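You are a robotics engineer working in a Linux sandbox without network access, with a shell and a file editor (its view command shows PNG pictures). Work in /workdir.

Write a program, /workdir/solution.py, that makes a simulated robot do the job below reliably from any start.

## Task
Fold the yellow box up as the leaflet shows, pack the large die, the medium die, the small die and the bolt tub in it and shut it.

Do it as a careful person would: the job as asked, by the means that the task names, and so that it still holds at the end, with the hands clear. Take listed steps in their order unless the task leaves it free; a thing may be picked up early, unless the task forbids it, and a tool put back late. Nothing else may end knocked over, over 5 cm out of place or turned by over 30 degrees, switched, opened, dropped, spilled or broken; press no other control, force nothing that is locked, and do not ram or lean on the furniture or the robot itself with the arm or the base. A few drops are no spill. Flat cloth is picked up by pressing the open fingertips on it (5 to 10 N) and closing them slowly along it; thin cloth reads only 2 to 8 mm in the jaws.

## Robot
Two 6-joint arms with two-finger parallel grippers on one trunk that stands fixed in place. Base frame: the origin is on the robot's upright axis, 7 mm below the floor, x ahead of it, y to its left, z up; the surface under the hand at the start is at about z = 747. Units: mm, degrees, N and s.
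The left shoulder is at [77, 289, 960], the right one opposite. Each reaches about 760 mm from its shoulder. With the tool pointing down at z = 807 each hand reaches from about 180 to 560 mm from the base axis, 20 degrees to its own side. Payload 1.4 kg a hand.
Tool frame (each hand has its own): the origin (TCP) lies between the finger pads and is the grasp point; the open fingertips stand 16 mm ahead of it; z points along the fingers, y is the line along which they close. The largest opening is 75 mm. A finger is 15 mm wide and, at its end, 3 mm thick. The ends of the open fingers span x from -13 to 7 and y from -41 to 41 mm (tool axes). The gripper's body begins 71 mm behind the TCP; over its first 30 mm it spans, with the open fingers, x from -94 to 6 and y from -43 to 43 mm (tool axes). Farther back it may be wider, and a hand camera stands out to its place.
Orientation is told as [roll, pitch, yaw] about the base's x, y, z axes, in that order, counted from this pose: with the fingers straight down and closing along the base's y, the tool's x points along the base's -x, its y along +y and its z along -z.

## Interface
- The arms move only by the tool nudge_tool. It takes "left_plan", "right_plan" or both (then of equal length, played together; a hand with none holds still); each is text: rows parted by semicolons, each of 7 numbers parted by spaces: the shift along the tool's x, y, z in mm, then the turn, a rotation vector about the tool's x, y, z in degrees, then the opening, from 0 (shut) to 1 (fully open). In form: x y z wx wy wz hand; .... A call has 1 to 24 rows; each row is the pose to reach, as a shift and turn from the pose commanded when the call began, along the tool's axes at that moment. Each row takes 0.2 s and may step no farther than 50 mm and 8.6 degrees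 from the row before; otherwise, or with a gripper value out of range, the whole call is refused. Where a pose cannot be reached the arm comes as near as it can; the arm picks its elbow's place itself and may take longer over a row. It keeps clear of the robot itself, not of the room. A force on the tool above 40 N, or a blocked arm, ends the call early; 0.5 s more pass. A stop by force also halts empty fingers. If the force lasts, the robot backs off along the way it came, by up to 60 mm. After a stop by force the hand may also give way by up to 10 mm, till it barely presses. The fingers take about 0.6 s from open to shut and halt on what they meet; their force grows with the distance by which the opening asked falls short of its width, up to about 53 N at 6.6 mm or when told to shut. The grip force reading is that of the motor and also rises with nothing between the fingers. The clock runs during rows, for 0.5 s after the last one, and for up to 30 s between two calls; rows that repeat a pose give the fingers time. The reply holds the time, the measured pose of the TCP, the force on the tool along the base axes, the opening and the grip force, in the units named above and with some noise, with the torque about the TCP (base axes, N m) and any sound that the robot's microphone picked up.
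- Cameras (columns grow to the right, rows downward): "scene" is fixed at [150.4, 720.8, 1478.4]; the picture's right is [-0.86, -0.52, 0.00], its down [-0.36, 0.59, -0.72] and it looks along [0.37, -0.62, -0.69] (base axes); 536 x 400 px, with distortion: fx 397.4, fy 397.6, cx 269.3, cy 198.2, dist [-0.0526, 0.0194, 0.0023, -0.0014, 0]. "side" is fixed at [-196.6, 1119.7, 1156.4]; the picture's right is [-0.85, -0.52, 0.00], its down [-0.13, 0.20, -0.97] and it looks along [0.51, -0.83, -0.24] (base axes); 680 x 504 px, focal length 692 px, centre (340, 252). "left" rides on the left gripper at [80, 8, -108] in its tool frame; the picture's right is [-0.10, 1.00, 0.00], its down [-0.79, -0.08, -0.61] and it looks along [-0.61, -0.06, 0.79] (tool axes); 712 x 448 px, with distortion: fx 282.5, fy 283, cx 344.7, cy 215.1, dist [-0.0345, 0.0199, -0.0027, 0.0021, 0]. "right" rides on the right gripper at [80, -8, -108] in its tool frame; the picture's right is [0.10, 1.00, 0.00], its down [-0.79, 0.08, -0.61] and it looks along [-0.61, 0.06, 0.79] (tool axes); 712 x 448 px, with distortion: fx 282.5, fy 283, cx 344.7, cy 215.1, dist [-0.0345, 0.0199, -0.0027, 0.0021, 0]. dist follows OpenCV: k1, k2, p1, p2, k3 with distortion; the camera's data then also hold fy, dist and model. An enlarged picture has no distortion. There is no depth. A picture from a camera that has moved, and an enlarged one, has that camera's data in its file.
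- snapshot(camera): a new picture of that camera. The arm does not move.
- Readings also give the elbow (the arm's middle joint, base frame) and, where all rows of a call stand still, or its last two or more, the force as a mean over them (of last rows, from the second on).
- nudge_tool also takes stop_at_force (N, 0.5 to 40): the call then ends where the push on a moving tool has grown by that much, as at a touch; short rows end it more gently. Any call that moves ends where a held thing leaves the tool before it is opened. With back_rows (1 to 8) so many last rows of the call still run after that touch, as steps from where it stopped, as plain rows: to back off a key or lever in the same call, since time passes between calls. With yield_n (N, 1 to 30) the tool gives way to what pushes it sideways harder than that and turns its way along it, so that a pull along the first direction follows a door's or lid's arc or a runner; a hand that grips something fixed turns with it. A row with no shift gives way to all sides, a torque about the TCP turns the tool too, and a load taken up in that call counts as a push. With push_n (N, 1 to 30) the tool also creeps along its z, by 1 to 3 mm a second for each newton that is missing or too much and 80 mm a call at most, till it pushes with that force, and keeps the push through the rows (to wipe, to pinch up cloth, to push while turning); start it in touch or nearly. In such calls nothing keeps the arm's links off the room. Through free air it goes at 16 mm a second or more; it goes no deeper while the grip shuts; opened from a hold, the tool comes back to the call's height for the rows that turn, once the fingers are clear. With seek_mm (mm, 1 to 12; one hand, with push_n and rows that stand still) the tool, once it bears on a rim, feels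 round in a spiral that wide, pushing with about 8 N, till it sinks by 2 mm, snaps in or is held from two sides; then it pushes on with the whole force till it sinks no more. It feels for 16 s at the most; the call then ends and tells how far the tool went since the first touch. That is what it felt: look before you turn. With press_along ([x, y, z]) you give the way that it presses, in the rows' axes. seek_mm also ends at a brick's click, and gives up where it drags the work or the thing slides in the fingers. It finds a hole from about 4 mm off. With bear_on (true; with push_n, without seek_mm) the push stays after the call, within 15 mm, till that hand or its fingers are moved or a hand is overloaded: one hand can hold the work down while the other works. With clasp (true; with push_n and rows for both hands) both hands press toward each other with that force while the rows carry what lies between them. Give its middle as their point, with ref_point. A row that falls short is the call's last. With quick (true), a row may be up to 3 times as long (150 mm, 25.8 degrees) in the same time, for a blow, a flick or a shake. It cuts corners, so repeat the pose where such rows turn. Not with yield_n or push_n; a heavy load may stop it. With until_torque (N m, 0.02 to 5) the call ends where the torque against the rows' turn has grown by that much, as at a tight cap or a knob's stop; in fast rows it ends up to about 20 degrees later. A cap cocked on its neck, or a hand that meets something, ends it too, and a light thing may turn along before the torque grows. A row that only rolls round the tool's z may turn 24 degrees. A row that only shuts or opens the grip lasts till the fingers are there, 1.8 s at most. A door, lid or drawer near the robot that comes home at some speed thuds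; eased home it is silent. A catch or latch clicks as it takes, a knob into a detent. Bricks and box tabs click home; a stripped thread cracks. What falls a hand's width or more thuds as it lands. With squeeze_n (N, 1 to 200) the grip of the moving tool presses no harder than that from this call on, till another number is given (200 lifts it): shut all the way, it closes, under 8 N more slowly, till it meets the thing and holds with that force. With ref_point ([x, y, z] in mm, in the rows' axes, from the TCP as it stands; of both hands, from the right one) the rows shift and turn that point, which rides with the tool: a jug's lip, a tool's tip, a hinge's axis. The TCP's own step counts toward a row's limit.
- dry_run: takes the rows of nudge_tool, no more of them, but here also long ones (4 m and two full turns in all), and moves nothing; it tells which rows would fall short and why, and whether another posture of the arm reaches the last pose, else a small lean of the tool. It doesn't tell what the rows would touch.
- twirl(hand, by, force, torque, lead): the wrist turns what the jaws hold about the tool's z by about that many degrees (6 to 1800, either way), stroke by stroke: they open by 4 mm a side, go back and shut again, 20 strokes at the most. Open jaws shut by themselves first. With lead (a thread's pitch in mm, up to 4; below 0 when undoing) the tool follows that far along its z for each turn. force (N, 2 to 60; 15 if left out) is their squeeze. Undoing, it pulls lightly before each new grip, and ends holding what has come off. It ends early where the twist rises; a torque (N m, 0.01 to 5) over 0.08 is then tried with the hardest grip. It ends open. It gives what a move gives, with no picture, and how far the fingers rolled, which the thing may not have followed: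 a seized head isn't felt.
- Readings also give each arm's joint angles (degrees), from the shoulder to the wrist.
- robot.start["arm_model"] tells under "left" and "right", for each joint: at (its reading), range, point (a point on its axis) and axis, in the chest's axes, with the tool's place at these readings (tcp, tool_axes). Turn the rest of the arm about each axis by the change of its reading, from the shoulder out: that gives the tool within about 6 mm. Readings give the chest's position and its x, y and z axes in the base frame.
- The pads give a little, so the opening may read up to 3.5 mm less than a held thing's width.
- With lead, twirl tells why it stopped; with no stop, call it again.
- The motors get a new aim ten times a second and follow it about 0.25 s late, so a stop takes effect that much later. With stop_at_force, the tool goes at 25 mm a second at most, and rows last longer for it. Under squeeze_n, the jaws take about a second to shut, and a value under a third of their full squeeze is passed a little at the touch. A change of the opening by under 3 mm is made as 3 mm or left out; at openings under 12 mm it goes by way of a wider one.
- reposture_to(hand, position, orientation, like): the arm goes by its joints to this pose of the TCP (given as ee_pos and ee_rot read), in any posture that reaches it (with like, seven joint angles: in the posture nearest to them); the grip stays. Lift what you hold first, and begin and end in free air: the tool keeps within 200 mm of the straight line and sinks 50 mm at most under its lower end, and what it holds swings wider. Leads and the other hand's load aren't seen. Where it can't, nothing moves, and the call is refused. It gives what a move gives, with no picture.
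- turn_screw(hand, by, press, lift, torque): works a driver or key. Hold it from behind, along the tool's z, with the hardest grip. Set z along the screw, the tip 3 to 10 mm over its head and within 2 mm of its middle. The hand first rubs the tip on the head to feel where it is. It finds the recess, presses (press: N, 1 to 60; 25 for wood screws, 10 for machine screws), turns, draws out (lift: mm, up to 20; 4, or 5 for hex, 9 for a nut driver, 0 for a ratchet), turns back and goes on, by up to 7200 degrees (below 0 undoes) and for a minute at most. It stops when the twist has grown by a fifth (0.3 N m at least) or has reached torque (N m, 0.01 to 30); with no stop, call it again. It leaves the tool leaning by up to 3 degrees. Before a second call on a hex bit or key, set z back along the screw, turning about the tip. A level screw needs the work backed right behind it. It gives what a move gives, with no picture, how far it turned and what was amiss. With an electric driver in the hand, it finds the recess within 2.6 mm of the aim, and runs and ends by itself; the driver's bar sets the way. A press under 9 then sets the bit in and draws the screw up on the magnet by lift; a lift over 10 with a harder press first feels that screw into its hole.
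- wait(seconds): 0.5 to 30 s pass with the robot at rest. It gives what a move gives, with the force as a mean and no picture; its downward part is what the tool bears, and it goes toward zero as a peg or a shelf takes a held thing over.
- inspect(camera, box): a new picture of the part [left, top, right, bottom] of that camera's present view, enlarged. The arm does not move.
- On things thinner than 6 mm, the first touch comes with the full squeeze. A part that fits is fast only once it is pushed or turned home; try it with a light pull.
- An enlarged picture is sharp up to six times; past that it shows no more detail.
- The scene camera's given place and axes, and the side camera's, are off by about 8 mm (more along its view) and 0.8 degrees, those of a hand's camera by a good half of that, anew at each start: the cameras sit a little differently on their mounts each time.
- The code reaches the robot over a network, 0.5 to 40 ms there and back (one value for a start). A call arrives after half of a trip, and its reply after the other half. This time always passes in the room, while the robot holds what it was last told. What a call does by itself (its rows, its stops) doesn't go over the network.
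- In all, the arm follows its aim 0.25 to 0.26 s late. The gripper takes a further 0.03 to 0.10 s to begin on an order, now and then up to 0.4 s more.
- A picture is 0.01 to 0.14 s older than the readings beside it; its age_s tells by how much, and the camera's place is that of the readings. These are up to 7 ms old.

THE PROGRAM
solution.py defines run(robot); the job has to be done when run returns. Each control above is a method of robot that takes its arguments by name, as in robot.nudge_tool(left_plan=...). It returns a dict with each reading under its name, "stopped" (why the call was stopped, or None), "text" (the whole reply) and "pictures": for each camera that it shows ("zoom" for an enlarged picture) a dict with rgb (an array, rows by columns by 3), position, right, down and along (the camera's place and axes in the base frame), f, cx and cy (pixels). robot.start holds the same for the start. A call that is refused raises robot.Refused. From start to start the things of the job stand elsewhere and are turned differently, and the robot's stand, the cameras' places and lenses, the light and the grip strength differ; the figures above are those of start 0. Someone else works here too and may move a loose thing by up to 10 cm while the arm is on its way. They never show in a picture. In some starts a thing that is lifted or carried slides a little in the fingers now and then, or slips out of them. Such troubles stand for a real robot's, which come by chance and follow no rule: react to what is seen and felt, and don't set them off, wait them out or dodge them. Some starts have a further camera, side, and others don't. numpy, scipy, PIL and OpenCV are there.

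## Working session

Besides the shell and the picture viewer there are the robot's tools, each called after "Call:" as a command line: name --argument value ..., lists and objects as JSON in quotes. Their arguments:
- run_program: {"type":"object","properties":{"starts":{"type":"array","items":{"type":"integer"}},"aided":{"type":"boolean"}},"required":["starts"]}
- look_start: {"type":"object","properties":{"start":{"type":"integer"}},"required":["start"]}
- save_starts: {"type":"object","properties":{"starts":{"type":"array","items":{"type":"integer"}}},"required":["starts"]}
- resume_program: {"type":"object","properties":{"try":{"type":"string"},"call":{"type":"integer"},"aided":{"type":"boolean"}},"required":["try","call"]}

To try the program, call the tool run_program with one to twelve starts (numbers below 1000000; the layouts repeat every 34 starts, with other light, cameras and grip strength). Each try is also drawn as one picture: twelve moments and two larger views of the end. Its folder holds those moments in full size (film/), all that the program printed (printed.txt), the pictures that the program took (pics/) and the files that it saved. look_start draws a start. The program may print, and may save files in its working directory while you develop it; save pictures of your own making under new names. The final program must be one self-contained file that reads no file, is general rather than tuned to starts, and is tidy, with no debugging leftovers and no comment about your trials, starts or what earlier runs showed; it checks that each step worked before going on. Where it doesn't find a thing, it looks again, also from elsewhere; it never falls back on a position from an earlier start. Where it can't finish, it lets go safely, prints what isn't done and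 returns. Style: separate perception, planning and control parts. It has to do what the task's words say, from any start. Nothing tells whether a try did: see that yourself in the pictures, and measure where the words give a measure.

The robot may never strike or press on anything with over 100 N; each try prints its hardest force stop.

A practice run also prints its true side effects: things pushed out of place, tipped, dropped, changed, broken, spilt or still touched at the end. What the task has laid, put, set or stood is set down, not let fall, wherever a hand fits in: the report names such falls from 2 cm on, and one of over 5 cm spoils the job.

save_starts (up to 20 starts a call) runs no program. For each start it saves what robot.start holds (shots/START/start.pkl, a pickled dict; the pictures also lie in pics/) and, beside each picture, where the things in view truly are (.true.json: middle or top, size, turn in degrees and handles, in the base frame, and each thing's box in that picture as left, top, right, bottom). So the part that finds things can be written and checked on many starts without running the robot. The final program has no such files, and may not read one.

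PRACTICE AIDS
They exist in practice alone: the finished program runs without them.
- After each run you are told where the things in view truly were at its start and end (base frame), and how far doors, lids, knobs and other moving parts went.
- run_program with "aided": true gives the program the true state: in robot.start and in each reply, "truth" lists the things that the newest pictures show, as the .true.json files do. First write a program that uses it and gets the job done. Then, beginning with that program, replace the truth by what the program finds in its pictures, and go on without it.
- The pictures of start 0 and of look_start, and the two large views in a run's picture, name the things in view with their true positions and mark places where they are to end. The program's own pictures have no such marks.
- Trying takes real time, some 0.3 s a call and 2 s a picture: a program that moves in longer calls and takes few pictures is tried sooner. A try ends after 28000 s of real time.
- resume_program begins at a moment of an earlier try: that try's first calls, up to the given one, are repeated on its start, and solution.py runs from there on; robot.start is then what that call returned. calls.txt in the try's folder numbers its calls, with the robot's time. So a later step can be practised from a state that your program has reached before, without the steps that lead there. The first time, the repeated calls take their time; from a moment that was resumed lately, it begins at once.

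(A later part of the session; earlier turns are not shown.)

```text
start 514: the program ran to its end; ended at 2025 s after 914 calls; force stops 1, the hardest at 250 N; side effects: none; picture: runs/154_start514/film.png
truly, at the start (base frame, mm): yellow box middle [429.0, 81.0, 745.0], turned 18.0 degrees; large die middle [612.0, -105.0, 760.0], turned 111.0 degrees; yellow box inside top [428.0, 82.0, 747.0], turned 18.0 degrees; medium die middle [350.0, -98.0, 759.0], turned 103.0 degrees; small die middle [351.0, -180.0, 758.0], turned -103.0 degrees; bolt tub middle [507.0, -184.0, 759.0], turned -66.0 degrees; yellow box left side middle [324.0, 46.0, 745.0], turned to -0.0 degrees (shut 90.0, open 0.0); yellow box left back ear middle [294.0, 137.0, 745.0], turned to 0.0 degrees (shut 90.0, open 0.0); yellow box left front ear middle [354.0, -46.0, 745.0], turned to -0.0 degrees (shut 90.0, open 0.0); yellow box left lid wing middle [275.0, 230.0, 745.0], turned to 0.0 degrees (shut 90.0, open 0.0); yellow box back wall middle [399.0, 172.0, 745.0], turned to -0.0 degrees (shut 90.0, open 0.0); yellow box front wall middle [459.0, -10.0, 745.0], turned to -0.0 degrees (shut 90.0, open 0.0); yellow box inner wall middle [476.0, -62.0, 745.0], turned to -0.0 degrees (shut 90.0, open 0.0); yellow box wall top middle [467.0, -36.0, 745.0], turned to -0.0 degrees (shut 90.0, open 0.0); yellow box lid middle [371.0, 258.0, 745.0], turned to 0.0 degrees (shut 90.0, open 0.0); yellow box right side middle [534.0, 115.0, 745.0], turned to 0.0 degrees (shut 90.0, open 0.0)
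truly, at the end (base frame, mm): yellow box middle [439.0, -65.0, 745.0], turned -1.0 degrees; large die middle [474.0, -38.0, 763.0], turned 142.0 degrees; yellow box inside top [439.0, -63.0, 747.0], turned -1.0 degrees; medium die middle [403.0, -34.0, 762.0], turned -38.0 degrees; small die middle [476.0, -88.0, 761.0], turned -75.0 degrees; bolt tub middle [401.0, -85.0, 762.0], turned 115.0 degrees; yellow box left front ear middle [380.0, -132.0, 769.0], turned to 89.6 degrees (shut 90.0, open 0.0); yellow box wall top middle [437.0, -133.0, 793.0], turned to 91.0 degrees (shut 90.0, open 0.0); yellow box front wall middle [437.0, -137.0, 770.0], turned to 89.4 degrees (shut 90.0, open 0.0); yellow box inner wall middle [437.0, -130.0, 770.0], turned to 88.2 degrees (shut 90.0, open 0.0); yellow box lid flap middle [437.0, -125.0, 767.0], turned to 84.4 degrees (shut 90.0, open 0.0); yellow box left side middle [353.0, -63.0, 770.0], turned to 89.9 degrees (shut 90.0, open 0.0); yellow box left lid wing middle [359.0, -58.0, 772.0], turned to 95.0 degrees (shut 90.0, open 0.0); caddy middle [431.0, 670.0, 757.0], turned -89.0 degrees; yellow box right front ear middle [495.0, -135.0, 770.0], turned to 89.6 degrees (shut 90.0, open 0.0); yellow box lid middle [439.0, -58.0, 790.0], turned to 95.2 degrees (shut 90.0, open 0.0)
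truly, parts that move: yellow box left side turns from 90 (shut) to 0 (open) degrees: -0 at the start, -0 to 146 on the way, 89.9 at the end; yellow box left back ear turns from 90 (shut) to 0 (open) degrees: 0 at the start, -21.2 to 164.9 on the way, 89.4 at the end; yellow box left front ear turns from 90 (shut) to 0 (open) degrees: -0 at the start, -21.1 to 163.1 on the way, 89.6 at the end; yellow box left lid wing turns from 90 (shut) to 0 (open) degrees: 0 at the start, 0 to 163.7 on the way, 95 at the end; yellow box back wall turns from 90 (shut) to 0 (open) degrees: -0 at the start, -1.5 to 90.6 on the way, 87.6 at the end; yellow box front wall turns from 90 (shut) to 0 (open) degrees: -0 at the start, -6.2 to 91.4 on the way, 89.4 at the end; yellow box inner wall turns from 90 (shut) to 0 (open) degrees: -0 at the start, -2.2 to 103 on the way, 88.2 at the end; yellow box wall top turns from 90 (shut) to 0 (open) degrees: -0 at the start, -0.3 to 96.2 on the way, 91 at the end
Trying again: the medium die is not where it was
Trying again: the medium die is not where it was
The box is folded, packed and shut.

start 516: the program ran to its end; ended at 1676 s after 803 calls; force stops 0; side effects: none; picture: runs/154_start516/film.png
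truly, at the start (base frame, mm): yellow box middle [364.0, 117.0, 736.0], turned 26.0 degrees; large die middle [669.0, 3.0, 751.0], turned 122.0 degrees; yellow box inside top [363.0, 118.0, 737.0], turned 26.0 degrees; medium die middle [488.0, -173.0, 749.0], turned 60.0 degrees; small die middle [444.0, -103.0, 748.0], turned 62.0 degrees; bolt tub middle [593.0, -31.0, 750.0], turned 22.0 degrees; yellow box left front ear middle [308.0, -19.0, 736.0], turned to -0.0 degrees (shut 90.0, open 0.0); yellow box inner wall middle [430.0, -18.0, 736.0], turned to 0.0 degrees (shut 90.0, open 0.0); yellow box wall top middle [418.0, 6.0, 736.0], turned to -0.0 degrees (shut 90.0, open 0.0); yellow box back wall middle [321.0, 203.0, 736.0], turned to -0.0 degrees (shut 90.0, open 0.0); yellow box left back ear middle [223.0, 154.0, 736.0], turned to 0.0 degrees (shut 90.0, open 0.0); yellow box front wall middle [406.0, 31.0, 736.0], turned to -0.0 degrees (shut 90.0, open 0.0); yellow box left side middle [264.0, 68.0, 736.0], turned to 0.0 degrees (shut 90.0, open 0.0); yellow box lid middle [281.0, 284.0, 736.0], turned to 0.0 degrees (shut 90.0, open 0.0); yellow box left lid wing middle [190.0, 242.0, 736.0], turned to 0.0 degrees (shut 90.0, open 0.0); yellow box right back ear middle [421.0, 251.0, 736.0], turned to 0.0 degrees (shut 90.0, open 0.0)
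truly, at the end (base frame, mm): yellow box middle [400.0, 19.0, 736.0], turned 29.0 degrees; large die middle [415.0, 56.0, 754.0], turned -158.0 degrees; yellow box inside top [399.0, 20.0, 737.0], turned 29.0 degrees; medium die middle [352.0, 27.0, 752.0], turned 80.0 degrees; small die middle [441.0, 14.0, 751.0], turned -174.0 degrees; bolt tub middle [378.0, -19.0, 753.0], turned 112.0 degrees; caddy middle [57.0, 533.0, 747.0], turned -51.0 degrees; die box leaflet middle [548.0, 330.0, 867.0], turned -62.0 degrees; yellow box back wall middle [364.0, 82.0, 760.0], turned to 87.6 degrees (shut 90.0, open 0.0); yellow box right back ear middle [419.0, 107.0, 760.0], turned to 90.4 degrees (shut 90.0, open 0.0); yellow box left back ear middle [315.0, 48.0, 760.0], turned to 90.7 degrees (shut 90.0, open 0.0); yellow box left front ear middle [384.0, -69.0, 760.0], turned to 89.6 degrees (shut 90.0, open 0.0); caddy leaflet middle [227.0, 787.0, 867.0], turned -51.0 degrees; yellow box left side middle [325.0, -24.0, 760.0], turned to 89.7 degrees (shut 90.0, open 0.0); yellow box left lid wing middle [328.0, -17.0, 764.0], turned to 94.2 degrees (shut 90.0, open 0.0); yellow box lid middle [397.0, 25.0, 782.0], turned to 93.9 degrees (shut 90.0, open 0.0)
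truly, parts that move: yellow box left front ear turns from 90 (shut) to 0 (open) degrees: -0 at the start, -17.4 to 164 on the way, 89.6 at the end; yellow box inner wall turns from 90 (shut) to 0 (open) degrees: 0 at the start, -1.7 to 109.2 on the way, 91.1 at the end; yellow box wall top turns from 90 (shut) to 0 (open) degrees: -0 at the start, -0.3 to 93.1 on the way, 88.1 at the end; yellow box back wall turns from 90 (shut) to 0 (open) degrees: -0 at the start, -1.9 to 90.7 on the way, 87.6 at the end; yellow box left back ear turns from 90 (shut) to 0 (open) degrees: 0 at the start, -17.4 to 164.7 on the way, 90.7 at the end; yellow box front wall turns from 90 (shut) to 0 (open) degrees: -0 at the start, -7.4 to 90.5 on the way, 89.4 at the end; yellow box left side turns from 90 (shut) to 0 (open) degrees: 0 at the start, 0 to 143.7 on the way, 89.7 at the end; yellow box lid turns from 90 (shut) to 0 (open) degrees: 0 at the start, -0.1 to 93.9 on the way, 93.9 at the end
The box is folded, packed and shut.

start 519: the program ran to its end; ended at 1700 s after 777 calls; force stops 0; side effects: none; picture: runs/154_start519/film.png
truly, at the start (base frame, mm): yellow box middle [479.0, 133.0, 732.0], turned -6.0 degrees; large die middle [534.0, -87.0, 747.0], turned 179.0 degrees; yellow box inside top [479.0, 134.0, 733.0], turned -6.0 degrees; medium die middle [631.0, -113.0, 745.0], turned -131.0 degrees; small die middle [438.0, -178.0, 744.0], turned 42.0 degrees; bolt tub middle [515.0, -175.0, 746.0], turned -110.0 degrees; yellow box left side middle [368.0, 144.0, 732.0], turned to -0.0 degrees (shut 90.0, open 0.0); yellow box left back ear middle [378.0, 238.0, 732.0], turned to 0.0 degrees (shut 90.0, open 0.0); yellow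 box left front ear middle [359.0, 47.0, 732.0], turned to -0.0 degrees (shut 90.0, open 0.0); yellow box back wall middle [488.0, 228.0, 732.0], turned to -0.0 degrees (shut 90.0, open 0.0); yellow box left lid wing middle [398.0, 331.0, 732.0], turned to 0.0 degrees (shut 90.0, open 0.0); yellow box front wall middle [469.0, 37.0, 732.0], turned to -0.0 degrees (shut 90.0, open 0.0); yellow box inner wall middle [464.0, -17.0, 732.0], turned to 0.0 degrees (shut 90.0, open 0.0); yellow box wall top middle [466.0, 10.0, 732.0], turned to -0.0 degrees (shut 90.0, open 0.0); yellow box lid middle [497.0, 318.0, 732.0], turned to -0.0 degrees (shut 90.0, open 0.0); yellow box right side middle [589.0, 122.0, 732.0], turned to 0.0 degrees (shut 90.0, open 0.0)
truly, at the end (base frame, mm): yellow box middle [438.0, 22.0, 732.0], turned -1.0 degrees; large die middle [399.0, 65.0, 750.0], turned -161.0 degrees; yellow box inside top [438.0, 23.0, 733.0], turned -1.0 degrees; medium die middle [473.0, 58.0, 748.0], turned -111.0 degrees; small die middle [400.0, 3.0, 747.0], turned 122.0 degrees; bolt tub middle [469.0, -6.0, 749.0], turned -30.0 degrees; yellow box left back ear middle [380.0, 91.0, 756.0], turned to 89.4 degrees (shut 90.0, open 0.0); yellow box back wall middle [439.0, 94.0, 756.0], turned to 87.6 degrees (shut 90.0, open 0.0); yellow box right back ear middle [499.0, 89.0, 756.0], turned to 89.4 degrees (shut 90.0, open 0.0); caddy middle [538.0, 670.0, 743.0], turned -87.0 degrees; yellow box lid middle [438.0, 29.0, 776.0], turned to 95.2 degrees (shut 90.0, open 0.0); yellow box left lid wing middle [358.0, 28.0, 758.0], turned to 95.6 degrees (shut 90.0, open 0.0); yellow box left side middle [352.0, 23.0, 756.0], turned to 89.8 degrees (shut 90.0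, open 0.0); yellow box left front ear middle [380.0, -46.0, 756.0], turned to 89.6 degrees (shut 90.0, open 0.0); yellow box wall top middle [437.0, -47.0, 780.0], turned to 91.1 degrees (shut 90.0, open 0.0); yellow box right lid wing middle [518.0, 25.0, 758.0], turned to 97.3 degrees (shut 90.0, open 0.0)
truly, parts that move: yellow box left side turns from 90 (shut) to 0 (open) degrees: -0 at the start, -0 to 145.5 on the way, 89.8 at the end; yellow box left back ear turns from 90 (shut) to 0 (open) degrees: 0 at the start, -20.9 to 164.2 on the way, 89.4 at the end; yellow box left front ear turns from 90 (shut) to 0 (open) degrees: -0 at the start, -20.8 to 162.6 on the way, 89.6 at the end; yellow box back wall turns from 90 (shut) to 0 (open) degrees: -0 at the start, -1.2 to 90.6 on the way, 87.6 at the end; yellow box left lid wing turns from 90 (shut) to 0 (open) degrees: 0 at the start, 0 to 163.7 on the way, 95.6 at the end; yellow box front wall turns from 90 (shut) to 0 (open) degrees: -0 at the start, -6.3 to 90.5 on the way, 89.4 at the end; yellow box inner wall turns from 90 (shut) to 0 (open) degrees: 0 at the start, -1.9 to 104.5 on the way, 88.1 at the end; yellow box wall top turns from 90 (shut) to 0 (open) degrees: -0 at the start, -0.3 to 96.7 on the way, 91.1 at the end
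The box is folded, packed and shut.

start 500: the program ran to its end; ended at 1830 s after 909 calls; force stops 1, the hardest at 40 N; side effects: none; picture: runs/154_start500/film.png
truly, at the start (base frame, mm): yellow box middle [337.0, 169.0, 749.0], turned 23.0 degrees; large die middle [322.0, -176.0, 764.0], turned -174.0 degrees; yellow box inside top [336.0, 171.0, 750.0], turned 23.0 degrees; medium die middle [511.0, -146.0, 762.0], turned -51.0 degrees; small die middle [408.0, -184.0, 761.0], turned -177.0 degrees; bolt tub middle [356.0, -98.0, 763.0], turned 108.0 degrees; yellow box front wall middle [374.0, 81.0, 749.0], turned to -0.0 degrees (shut 90.0, open 0.0); yellow box left side middle [235.0, 126.0, 749.0], turned to -0.0 degrees (shut 90.0, open 0.0); yellow box left front ear middle [273.0, 36.0, 749.0], turned to -0.0 degrees (shut 90.0, open 0.0); yellow box wall top middle [385.0, 56.0, 749.0], turned to -0.0 degrees (shut 90.0, open 0.0); yellow box inner wall middle [396.0, 31.0, 749.0], turned to -0.0 degrees (shut 90.0, open 0.0); yellow box back wall middle [299.0, 257.0, 749.0], turned to -0.0 degrees (shut 90.0, open 0.0); yellow box left back ear middle [198.0, 214.0, 749.0], turned to 0.0 degrees (shut 90.0, open 0.0); yellow box right side middle [438.0, 213.0, 749.0], turned to -0.0 degrees (shut 90.0, open 0.0); yellow box right front ear middle [476.0, 123.0, 749.0], turned to -0.0 degrees (shut 90.0, open 0.0); yellow box right back ear middle [401.0, 300.0, 749.0], turned to 0.0 degrees (shut 90.0, open 0.0)
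truly, at the end (base frame, mm): yellow box middle [385.0, 64.0, 749.0], turned 31.0 degrees; large die middle [338.0, 67.0, 767.0], turned 117.0 degrees; yellow box inside top [384.0, 66.0, 750.0], turned 31.0 degrees; medium die middle [424.0, 61.0, 765.0], turned -2.0 degrees; small die middle [362.0, 23.0, 764.0], turned -74.0 degrees; bolt tub middle [398.0, 112.0, 766.0], turned -152.0 degrees; yellow box right back ear middle [400.0, 153.0, 773.0], turned to 90.6 degrees (shut 90.0, open 0.0); caddy middle [344.0, 641.0, 760.0], turned -84.0 degrees; yellow box back wall middle [347.0, 126.0, 773.0], turned to 87.7 degrees (shut 90.0, open 0.0); yellow box right lid wing middle [450.0, 110.0, 776.0], turned to 97.3 degrees (shut 90.0, open 0.0); yellow box right side middle [459.0, 109.0, 773.0], turned to 89.7 degrees (shut 90.0, open 0.0); yellow box left back ear middle [299.0, 91.0, 773.0], turned to 90.9 degrees (shut 90.0, open 0.0); yellow box lid middle [381.0, 70.0, 794.0], turned to 95.0 degrees (shut 90.0, open 0.0); die box leaflet middle [654.0, 171.0, 880.0], turned -96.0 degrees; yellow box left lid wing middle [313.0, 26.0, 775.0], turned to 94.4 degrees (shut 90.0, open 0.0); yellow box right front ear middle [469.0, 36.0, 773.0], turned to 89.6 degrees (shut 90.0, open 0.0)
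truly, parts that move: yellow box front wall turns from 90 (shut) to 0 (open) degrees: -0 at the start, -10.7 to 90.6 on the way, 89.7 at the end; yellow box left side turns from 90 (shut) to 0 (open) degrees: -0 at the start, -0 to 147.3 on the way, 89.7 at the end; yellow box left front ear turns from 90 (shut) to 0 (open) degrees: -0 at the start, -26.3 to 163.8 on the way, 89.6 at the end; yellow box wall top turns from 90 (shut) to 0 (open) degrees: -0 at the start, -8.2 to 97.2 on the way, 73.4 at the end; yellow box inner wall turns from 90 (shut) to 0 (open) degrees: -0 at the start, -0 to 126.1 on the way, 105.4 at the end; yellow box back wall turns from 90 (shut) to 0 (open) degrees: -0 at the start, -3.5 to 90.7 on the way, 87.7 at the end; yellow box left back ear turns from 90 (shut) to 0 (open) degrees: 0 at the start, -26.4 to 163.9 on the way, 90.9 at the end; yellow box right side turns from 90 (shut) to 0 (open) degrees: -0 at the start, -0 to 145.5 on the way, 89.7 at the end
Trying again: stopped in row 11 (right hand): the force on the tool passed its limit at 40 N (the readings are from after th
Trying again: the small die is not in the hand
The box is folded, packed and shut.
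```

```bash
cd /workdir; grep -n -i "stopped\|Trying" runs/154_start514/dev.txt | head -20; grep -n -i "force" runs/154_start514/calls.txt | head; tail -5 runs/154_start514/printed.txt; wc -l src/*.py
```

```text
98:   [462]  stopped in row 14 (right hand): the force on the tool passed its limit
105:   [488]  stopped in row 6 (right hand): the held thing left the tool; the comma
192:PRINT #837 Trying again: the medium die is not where it was
206:PRINT #865 Trying again: the medium die is not where it was
Trying again: the medium die is not where it was
Trying again: the medium die is not where it was
The box is folded, packed and shut.
   223 src/bench.py
   127 src/blank.py
    58 src/calib.py
    66 src/cam.py
   215 src/ctl.py
   315 src/folding.py
    98 src/items.py
   196 src/job.py
   185 src/kin.py
   139 src/packing.py
    76 src/percept.py
   126 src/plan.py
    86 src/shape.py
    74 src/table.py
   188 src/track.py
   408 src/ways.py
  2580 total
```

```bash
cd /workdir; sed -n 85,110p runs/154_start514/dev.txt | cut -c1-260; cat src/folding.py
```

```text
  see#416 (414,162,11) front=39 roll=24 agree 0.92/367
#417 t=931/976 top r (-15, -1, 10) pin [ 0. 42.] tilt 10
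  see#422 (414,162,10)  agree 0.92/293
   creased#426 tip [ -21.5 -117.9    3.7] dev [ -6.5  -7.5 -15.3] op 12.6
  see#429 (414,162,11) front=25 roll=39 agree 0.92/394
   find#433 1 ['l0', 'm180']
   find#435 2 ['l3', 'm180', 's188']
   find#437 3 ['l3', 's163', 'm180', 'b4']
#437 t=978 carry l to (310,180,-20)
  see#446 (310,179,-20)  agree 0.89/467
#446 t=998/1051 roll r (20, -1, 0) pin [ 0. 42.] tilt 20
  see#451 (310,179,-19)  agree 0.98/262
   stuck#460 tip [ 18.1 -70.9  46.4] dev [-1.9 -9.2 -2.6] op 38.8
   [462]  stopped in row 14 (right hand): the force on the tool passed its limit
   rolling#462 tip [ 12.  -86.8   6.2] dev [0. 0. 0.] op 55.4
   pinched#467 tip [ 16.7 -74.4  25.4] dev [-3.3 -5.2  7.9] op 5.4
  see#471 (310,178,-19) front=48 roll=68 agree 0.84/293 TRUE front=63 top=21 inner=22 ns=82 fs=71 SEEN front=48 top=50 inner=18 ns=75 fs=77
#472 t=1056/1120 roll r (20, -1, 0) pin [ 0. 42.] tilt 20
  see#480 (310,180,-19)  agree 0.84/239 TRUE front=51 top=22 ns=82 fs=71 SEEN front=47 top=49 ns=75 fs=77
   rolling#486 tip [ 17.6 -79.6   6.4] dev [ -2.4 -25.4 -40.4] op 55.1
   [488]  stopped in row 6 (right hand): the held thing left the tool; the comma
   pinched#492 tip [ 17.9 -72.3  13.4] dev [-2.1 -3.1 -4.1] op 8.8
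   [496] click, click 
   pinched#497 tip [ 17.  -74.1   8.8] dev [-3.  -4.9 -8.7] op 8.8
   pinched#502 tip [ 16.3 -73.8   9.8] dev [-3.7 -4.7 -7.7] op 8.8
  see#506 (312,174,-19)  agree 0.90/301 moved 5/0
PRESS = 24.0
ROLLED = 32.0
ROLL_STAGES = [(48, -15, (-3, -9)), (62, -13, (1, -12)), (78, -5, (2, -15)), (90, -1, (4, -19)), (90, -1, (4, -19))]


def span(length, foothold, angle, lean):
    """Jaw width that holds a panel at an angle while the inner fingertip stands at the foothold inside its crease."""
    if angle <= 90 + lean:
        return foothold * cosd(lean) + length * cosd(angle - lean) + CARD / 2
    return foothold * cosd(lean) - (foothold * sind(lean) * sind(angle - 90 - lean) - CARD / 2) / cosd(angle - 90 - lean)


def leaning(arm, waypoint, lean):
    """The waypoint for a lean, or for a lesser one where the arm's reach is short."""
    return min((waypoint(lean * share) for share in np.linspace(1, 0.5, 9)), key=lambda step: max(arm.solve(step.T)[1], 2))


def nip_rim(rig, arm, hinge, foothold, closed):
    """Takes a flat panel between the fingertips, the outer one against its rim. Gives the hand's lean.

    The outer tip is set on the table, the hand rolls till the inner one bears, and the jaws close as the outer one is unloaded."""
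    def rolled(lean, width, over=0.0, press=PRESS, **more):
        return hinge.step((-foothold, max(CARD, -width * sind(lean)) - CARD / 2 + over), lean, width, -1, (0, -press), **more)

    def inner_share():
        force = hinge.frame[:3, :3].T @ arm.force
        return 0.5 + (hinge.frame[:3, 1] @ arm.torque * 1000 + TIP[2] * force[0]) / max(force[2], 8) / arm.opening

    width = closed + 6
    rig.go({arm: rolled(-7, width, 10, 0)}, 120)
    rig.settle(arm, tolerance=2, rounds=2)
    rig.go({arm: [rolled(-7, width, -1, 0), rolled(-7, width, 0, 0.7 * PRESS, bearing=1), rolled(-5, width, bearing=0)]}, 25)
    for lean in np.arange(-4.5, 2, 0.45):
        if inner_share() > 0.3:
            break
        rig.go({arm: rolled(lean, width, bearing=0)})
    rig.go({arm: [rolled(np.interp(k, [3, 13], [lean - 0.45, lean + 0.35]), np.interp(k, [0, 6], [width, closed]),
                         jaws=closed - 14, bearing=0) for k in range(14)]}, squeeze_n=13)
    lean += 0.35
    for _ in range(4):
        if arm.opening > closed - 2:
            lean += 0.25
            rig.go({arm: [rolled(lean, closed, jaws=closed - 14, bearing=0)] * 2})
    return lean


def bend(bench, way, goal):
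    """Bends a panel up with one hand: one fingertip pins the card inside the crease, the other draws the rim up and over."""
    rig, arm, hinge = bench.rig, way.arm, way.hinge.on(bench.box)
    length, angle = LENGTHS[hinge.name], max(bench.box.folds[hinge.name], 0)
    rim, rise, foothold = length * cosd(angle) + CARD / 2, length * sind(angle), foothold_for(hinge.name, angle)
    lean, width = np.interp(angle, [FLAT, 20, 60, 90], [-1, 1, 2, 15]), min(JAWS, foothold + rim + 12)

    def stand(lean, width, height=CARD / 2, press=PRESS, **more):
        press *= np.interp(lean, (22, 35), (1, 0.86))
        return leaning(arm, lambda lean: hinge.step((-foothold, height), lean, width, -1, (0, -press), **more), lean)

    bench.travel(arm, stand(lean, width, rise + 30).T, width)
    if angle < FLAT:
        lean = nip_rim(rig, arm, hinge, foothold, foothold + rim)
        foothold = np.clip(arm.opening + 3 - rim, 8, foothold)
    else:
        rig.go({arm: stand(lean, width, max(9, rise + 4), 0)}, 120)
        rig.settle(arm, tolerance=2, rounds=2)
        rig.go({arm: [stand(lean, width, 7, 0), stand(lean, width, -2, 0, speed=25), stand(lean, width, -1, speed=25)]}, 70)
        rig.go({arm: [stand(lean - 0.3, width - less, jaws=max(0, foothold + rim - 14), bearing=-0.3) for less in (2, 4, 6, 7, 7, 7)]},
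               squeeze_n=13)
    bite, least, path = max(CARD / 2, length * sind(angle - lean) - foothold * sind(lean)), 0, []
    for lean in np.linspace(lean, way.lean, 8)[1:]:
        lifted = (bite + foothold * sind(lean)) / length
        least = max(0, span(length, foothold, min(goal, 168), lean))
        width = max(least, span(length, foothold, lean + (np.degrees(np.arcsin(lifted)) if lifted < 0.85 else 90), lean))
        path.append(stand(lean, width, jaws=max(least - 4 * (lifted < 0.7), width - 10), speed=18 if angle + lean < 18 else None))
    if lifted > 0.7:
        path += [stand(lean, narrower) for narrower in np.linspace(width, least, 6)[1:]]
    arm.gauge()
    rig.go({arm: path}, 60)
    reached = goal if lifted > 0.7 else lean + np.degrees(np.arcsin(lifted))
    if reached > 175 and arm.opening < least + 12 and foothold > length + 3:
        rig.go({arm: [stand(20, 18), stand(6, 18, bearing=0), stand(6, 18, bearing=0), stand(25, 18)]}, 70)
        lean = 25
    easing = [stand(lean, wider, press=press, jaws=wider + 3)
              for wider, press in zip(np.linspace(arm.opening, 72, 6), np.linspace(PRESS, 0, 6))]
    rig.go({arm: easing + [stand(lean, JAWS, 20, 0), stand(0, JAWS, length + 15, 0)]}, 90, squeeze_n=200)
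    bench.box = bench.box.folded({hinge.name: max(angle, springs_back_to(reached))})
    bench.observe([arm], {hinge.name: (angle - 10, 110)})
    if bench.box.folds[hinge.name] < min(angle + 3, STEEP):
        way.cost += 2


def turn_ear(bench, way, name):
    """Takes an ear by its faces and turns it in against its wall."""
    rig, arm, box = bench.rig, way.arm, bench.box
    start, side = box.folds[name], box.folds[PANELS[name][0]]
    heading = start + way.lead

    def grip(angle):
        return box.pose @ ear_grip(name, np.interp(angle, [start, start + 50], [side, 89]), angle, heading, way.flip)

    width = 30 + way.lead / 3
    bench.travel(arm, above(grip(start), 36), width)
    rig.settle(arm, tolerance=2)
    rig.go({arm: grip(start)}, 50)
    rig.go({arm: [Step(grip(heading), 4), Step(grip(heading), 0), grip(heading), grip(heading)]}, 40, squeeze_n=20)
    if arm.opening < CARD / 3:
        raise Hindered(f"the {name} is not in the hand")
    rest = max(heading, min(way.goal, springs_back_to(way.goal) + 16))
    rig.go({arm: [grip(angle) for angle in np.linspace(heading, way.goal, 14)[1:]]}, 100)
    rig.go({arm: [grip(angle) for angle in np.linspace(way.goal, rest, 6)[1:]]
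            + [Step(grip(rest), wider) for wider in (10, 20, 30)] + [above(grip(rest), 45)]}, 90, squeeze_n=200)
    expected = springs_back_to(way.goal) - 8
    bench.box = box.folded({name: expected})
    bench.observe([arm], {name: (expected - 22, expected + 18)})


def on_inner_wall(front, top, inner, along):
    """A place on the inner wall, so far from its crease, seen from the front wall's crease."""
    return WALL * ray(front) + TOP * ray(front + top) + along * ray(front + top + inner)


def raise_front(bench, way, delays):
    """A finger pad takes the front wall up against the ears.

    A rim that lies flat is held by pushing hard at it. That push has to fade before the creases yield, or the inner wall's
    would break first; it is kept up a little longer at each try."""
    rig, arm, hinge = bench.rig, way.arm, way.hinge.on(bench.box)
    rim = on_inner_wall(*(bench.box.folds[name] for name in ("front", "top", "inner")), INNER)
    flat = rim[1] < 10
    reach, start = np.linalg.norm(rim), 0 if flat else np.degrees(np.arctan2(rim[1], rim[0]))
    bite = CARD / 2 if flat else np.interp(rim[1], (10, 14, 22, 38), (10, 14, 15, 24))
    clear, longer = 10 + bite / 3, next(delays, 16) if flat else 0

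    def at_rim(angle, off=(0, 0), push=0.0, lift=0.0):
        risen = np.interp(angle, [np.clip(start, 45, 70), 86], [0, 1])
        place = (reach - 20 * risen) * ray(angle) + off - (1 - risen) * bite * ray(76)
        return hinge.step(place, -10 if flat else -15, 24, 1, lift * ray(angle + 90) - push * ray(angle))

    bench.travel(arm, at_rim(start, (clear, 40)).T, 24)
    rig.go({arm: at_rim(start, (clear, 8 if flat else bite + 4))}, 70)
    rig.settle(arm, tolerance=2.5, rounds=2)
    pressing = [((7, 0), 0, -6), ((0, 0), 18, -6), ((0, 0), 18, -14)] if flat else [((0, 0), 5, -1)]
    rig.go({arm: [at_rim(start, *step) for step in [((clear, 0),), *pressing]]}, 25)
    pushes = (18, 11, 7, 1) if flat else (6, 4, 1, 1)
    rig.go({arm: [at_rim(angle, push=np.interp(angle, (12 + longer, 32 + longer, 60, 86), pushes), lift=min((angle - start) / 14, 3.3))
                  for angle in np.linspace(start, 94, 10)]}, 30)
    rig.go({arm: [at_rim(84, lift=2), hinge.step((60, 90), -12, 24, 1), hinge.step((75, 115), -12, 24, 1)]}, 70)
    bench.box = bench.box.folded({"front": 44})
    bench.observe([arm], {"front": (-3, 65), "top": (-5, 80)})
    way.cost += 1


def crease_top(bench, way):
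    """Breaks the crease at the top of the raised front wall: one fingertip holds the wall down, the other draws the rim up."""
    rig, arm, hinge, start = bench.rig, way.arm, way.hinge.on(bench.box), bench.box.folds["front"]

    def holding(front, lean, width, press=0.0, over=0.0):
        return hinge.step(35 * ray(front) + [0, CARD + over], lean, width, -1, (0, -press))

    bench.travel(arm, holding(start, -10, 66, over=66).T, 66)
    rig.settle(arm, tolerance=2.5, rounds=2)
    rig.go({arm: holding(start, -10, 66, over=6)}, 70)
    creasing = np.linspace((start, -10, 40, 3), (22, 3, 13, 14), 9)
    rig.go({arm: [holding(*stage) for stage in [creasing[0], *creasing, creasing[-1]]]}, 30, squeeze_n=15)
    bench.note("creased", arm)
    rig.go({arm: [holding(*stage) for stage in np.linspace(creasing[-1], (55, -10, 16, 0), 5)]
            + [holding(45, -10, width) for width in (26, 38, 50)] + [holding(45, -10, 50, over=70)]}, 60, squeeze_n=200)
    bench.box = bench.box.folded({"front": 35, "top": 28, "inner": 2})
    bench.observe([arm], {"front": (5, 70), "top": (0, 70)})
    way.cost += 2


def on_face(hinge, folds, along, lean, width, force=(0, 0), off=(0, 0)):
    """The waypoint with the inner fingertip on the inner wall, at these angles of the front wall's three creases."""
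    return hinge.step(on_inner_wall(*folds, along) - CARD * ray(sum(folds) + 90) + off, lean, width, -1, force)


def lay_over(bench, arm, hinge, start):
    """One fingertip pushes the front wall upright and its inner wall on over the ears.

    It presses near the crease, so that the wall's top folds first, and draws outward, so that the wall does not jam the ears.
    The hand comes upright meanwhile, so that neither fingertip strikes the table when the wall gives."""
    along, lean = (np.interp(sum(start[1:]), [35, 55, 60, 66], values) for values in ([21, 30, 30, 38], [-25, -15, -15, -15]))
    rig, clear, width = bench.rig, 18 * ray(sum(start) - 90), along + 17
    bench.travel(arm, on_face(hinge, start, along, lean, width, off=clear + [14, 36]).T, width)
    rig.go({arm: on_face(hinge, start, along, lean, width, off=clear)}, 70)
    rig.settle(arm, tolerance=2)
    rising = zip(np.linspace(start, np.maximum(start + [0, 4, 2], (88, 30, 4)), 6), np.linspace(lean, -15, 6), np.linspace(0, 4, 6))
    rig.go({arm: [on_face(hinge, folds, along, lean, width, push * ray(sum(folds) + 90)) for folds, lean, push in rising]}, 45)
    folding = [on_face(hinge, (90, top, np.clip(start[2], 8, 98 - top)), along, lean, width, force) for top, lean, force in ROLL_STAGES
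               if top > min(start[1] + 8, 70)]
    if folding[:-3]:
        rig.go({arm: folding[:-3]}, 35)
    if hinge.place_of(arm, -1)[0][0] < -TOP:
        with suppress(Hindered):
            rig.go({arm: folding[-3:]}, 35)
    for along, lever in ((along, 38), (38, 42)):
        outward, height = hinge.place_of(arm, -1)[0]
        if height > ROLLED and outward < -TOP:
            bench.note("stuck", arm)
            press_farther(rig, arm, hinge, along, lever)


def press_farther(rig, arm, hinge, along, lever):
    """Where the inner wall has stayed level: eases off, which frees the ears under it, and presses farther from its crease."""
    rig.go({arm: [on_face(hinge, (90, 90, 0), along, -12, along + 17), on_face(hinge, (90, 83, 0), lever, -15, lever + 17, (-4, 0))]}, 35)
    with suppress(Hindered):
        rig.go({arm: [on_face(hinge, (90, 90, 8), lever, lean, lever + 17, force) for _, lean, force in ROLL_STAGES]}, 35)


def lay_over_again(bench, arm, hinge, start):
    """Where the inner wall is bent over already, the outer finger stands the front wall up before the inner one presses."""
    def behind(front, width=JAWS, push=0.0):
        return hinge.step(38 * ray(front) + CARD / 2 * ray(front - 90), -22, width, 1, push * ray(front + 90))

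    rig, outside = bench.rig, hinge.hand(WALL * ray(start[0]) + [9, -10], -22, JAWS / 2)
    bench.travel(arm, above(outside, 50), JAWS)
    rig.settle(arm, tolerance=2)
    rig.go({arm: [outside] + [behind(front, push=push) for front, push in np.linspace((start[0], 0), (90, 7), 4)]}, 45)
    if hinge.place_of(arm, 1)[0][1] < WALL:
        rig.go({arm: [behind(90, 42, 7), on_face(hinge, (90, 92, 45), 33, 0, 38, (-2, -9))]}, 30)


def roll_front(bench, way):
    """Rolls the inner wall down over the ears and locks its tabs in the floor."""
    rig, arm, hinge = bench.rig, way.arm, way.hinge.on(bench.box)
    top = min(0.92 * bench.box.folds["roll"], 50)
    start = np.array([bench.box.folds["front"], top, bench.box.folds["roll"] - top])
    rig.heard = ""
    (lay_over if sum(start[1:]) < 115 else lay_over_again)(bench, arm, hinge, start)
    bench.note("rolling", arm)
    if (hinge.place_of(arm, -1)[0] < (0, ROLLED)).all():
        lock_tabs(bench, arm, hinge)
    else:
        rig.go({arm: [arm.pose, hinge.step((0, 80), -10, 50), hinge.step((40, 115), 0, 50)]}, 50)
    bench.observe([arm], {} if rig.clicked else {"front": (0, 92), "top": (0, 185)})


def lock_tabs(bench, arm, hinge):
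    """Pinches the double wall with the hand leaning out and rolls it upright, so that the inner pad drives the tabs home."""
    def astride(lean, width, down=0):
        return leaning(arm, lambda lean: hinge.step((20 * sind(lean) - TOP / 2, 16), lean, width, force=(0, -down)), lean)

    rig = bench.rig
    rig.go({arm: astride(-10, 28 if hinge.place_of(arm, 1)[0][1] > 8 else arm.opening)}, 30)
    for more in (0, 0, 0, 3, 3, 6, 6, 9, 9):
        last, more = rig.clicked, more * (not rig.clicked)
        rig.go({arm: astride(-16 - more, 28 + more)}, 40)
        rig.set_grip({arm: 0})
        rig.go({arm: [astride(lean, 0, 10 + more) for lean in (-8, -8, -3, -3, 3 + more, 3 + more)]}, 30)
        bench.note("pinched", arm)
        missed = arm.opening < 2 * CARD
        rig.go({arm: [astride(0, 0, 3), astride(0, 13, 3), astride(0, 26)]}, 40)
        if last or missed:
            break
    rig.go({arm: [astride(0, 32), above(astride(0, 32).T, 70)]}, 60)
    if not missed:
        bench.box = bench.box.folded(dict.fromkeys(LOCKED, 90))


def lift_lid(bench, way, goal=62.0):
    """Takes the flap by its faces and lifts the lid and the back wall off the table."""
    rig, arm, box = bench.rig, way.arm, bench.box
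    start, rest, grip = box.folds["back"], springs_back_to(goal), partial(flap_grip, way.hinge, way.lean, box)
    bench.travel(arm, grip(start, 60), 30)
    rig.settle(arm, tolerance=2)
    rig.go({arm: grip(start)}, 50)
    rig.set_grip({arm: 0}, squeeze_n=25)
    rig.go({arm: [grip(back) for back in np.linspace(start, goal, 8)[1:]]}, 80)
    bench.note("lifted", arm)
    rig.go({arm: [grip(back) for back in np.linspace(goal, rest, 4)[1:]]
            + [Step(grip(rest), width) for width in (10, 20, 30)] + [grip(rest, 70)]}, 80, squeeze_n=200)
    bench.box = box.folded({"back": rest - 8})
    bench.observe([arm], {"back": (0, 60), "lid": (-15, 45), "flap": (20, 90)})


def on_lid(hinge, back, lid, along, lean=-40, force=(0, 0)):
    """The waypoint with shut fingers on the lid's outer face, so far from its crease."""
    return hinge.step(under_lid(back, lid, along), lean, 4, -1, force, jaws=0)


def raise_back_wall(bench, way, goal):
    """Shut fingers behind the lid push till the back wall stands. Gives their path, the lid's angle and their place on it."""
    hinge, back, lid = way.hinge.on(bench.box), bench.box.folds["back"], bench.box.folds["lid"]
    along, give = (108, 25) if lid < 22 else (25, 4)
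    touch = under_lid(back, lid, along)
    outside = np.array([max(under_lid(back, lid, LID)[0], touch[0]) + 30, touch[1] - 6])
    bench.travel(way.arm, hinge.hand(outside + [10, 50], -40), 0)
    arc = [on_lid(hinge, back + share * (goal - back), lid + share * give, along) for share in np.linspace(0, 1, 8)]
    bench.rig.go({way.arm: [hinge.hand(outside, -40)] + arc}, 60)
    return arc, lid + give, along


def push_lid_up(bench, way):
    """Creases the back wall, so that the lid stays up."""
    arc = raise_back_wall(bench, way, 85)[0]
    bench.note("pushed", way.arm)
    bench.rig.go({way.arm: arc[:1:-1] + [way.hinge.on(bench.box).hand(under_lid(35, 0, LID + 25), -40)]}, 90)
    bench.box = bench.box.folded({"back": 35, "lid": 7})
    bench.observe([way.arm], {"back": (10, 80), "lid": (-15, 45)})


def relocate(bench, way, target):
    """Carries the box by a wall."""
    rig, arm, start = bench.rig, way.arm, bench.box.pose
    hold, hover = way.keys
    bench.make_way(arm, np.array([start @ hold, target @ hold]))
    bench.travel(arm, start @ hover, way.opening)
    rig.settle(arm, tolerance=2)
    rig.go({arm: start @ hold}, 60)
    rig.set_grip({arm: 0}, squeeze_n=28)
    rig.go({arm: [above(blend(start, target, share) @ hold, 7) for share in np.linspace(0, 1, 5)]}, 70, squeeze_n=200)
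    rig.settle(arm, tolerance=3)
    bench.box = bench.box.moved(target)
    rig.go({arm: [Step(target @ hold, speed=30)] + [Step(target @ hold, way.opening)] * 3 + [target @ hover]}, 80)
    bench.observe([arm], {})
```

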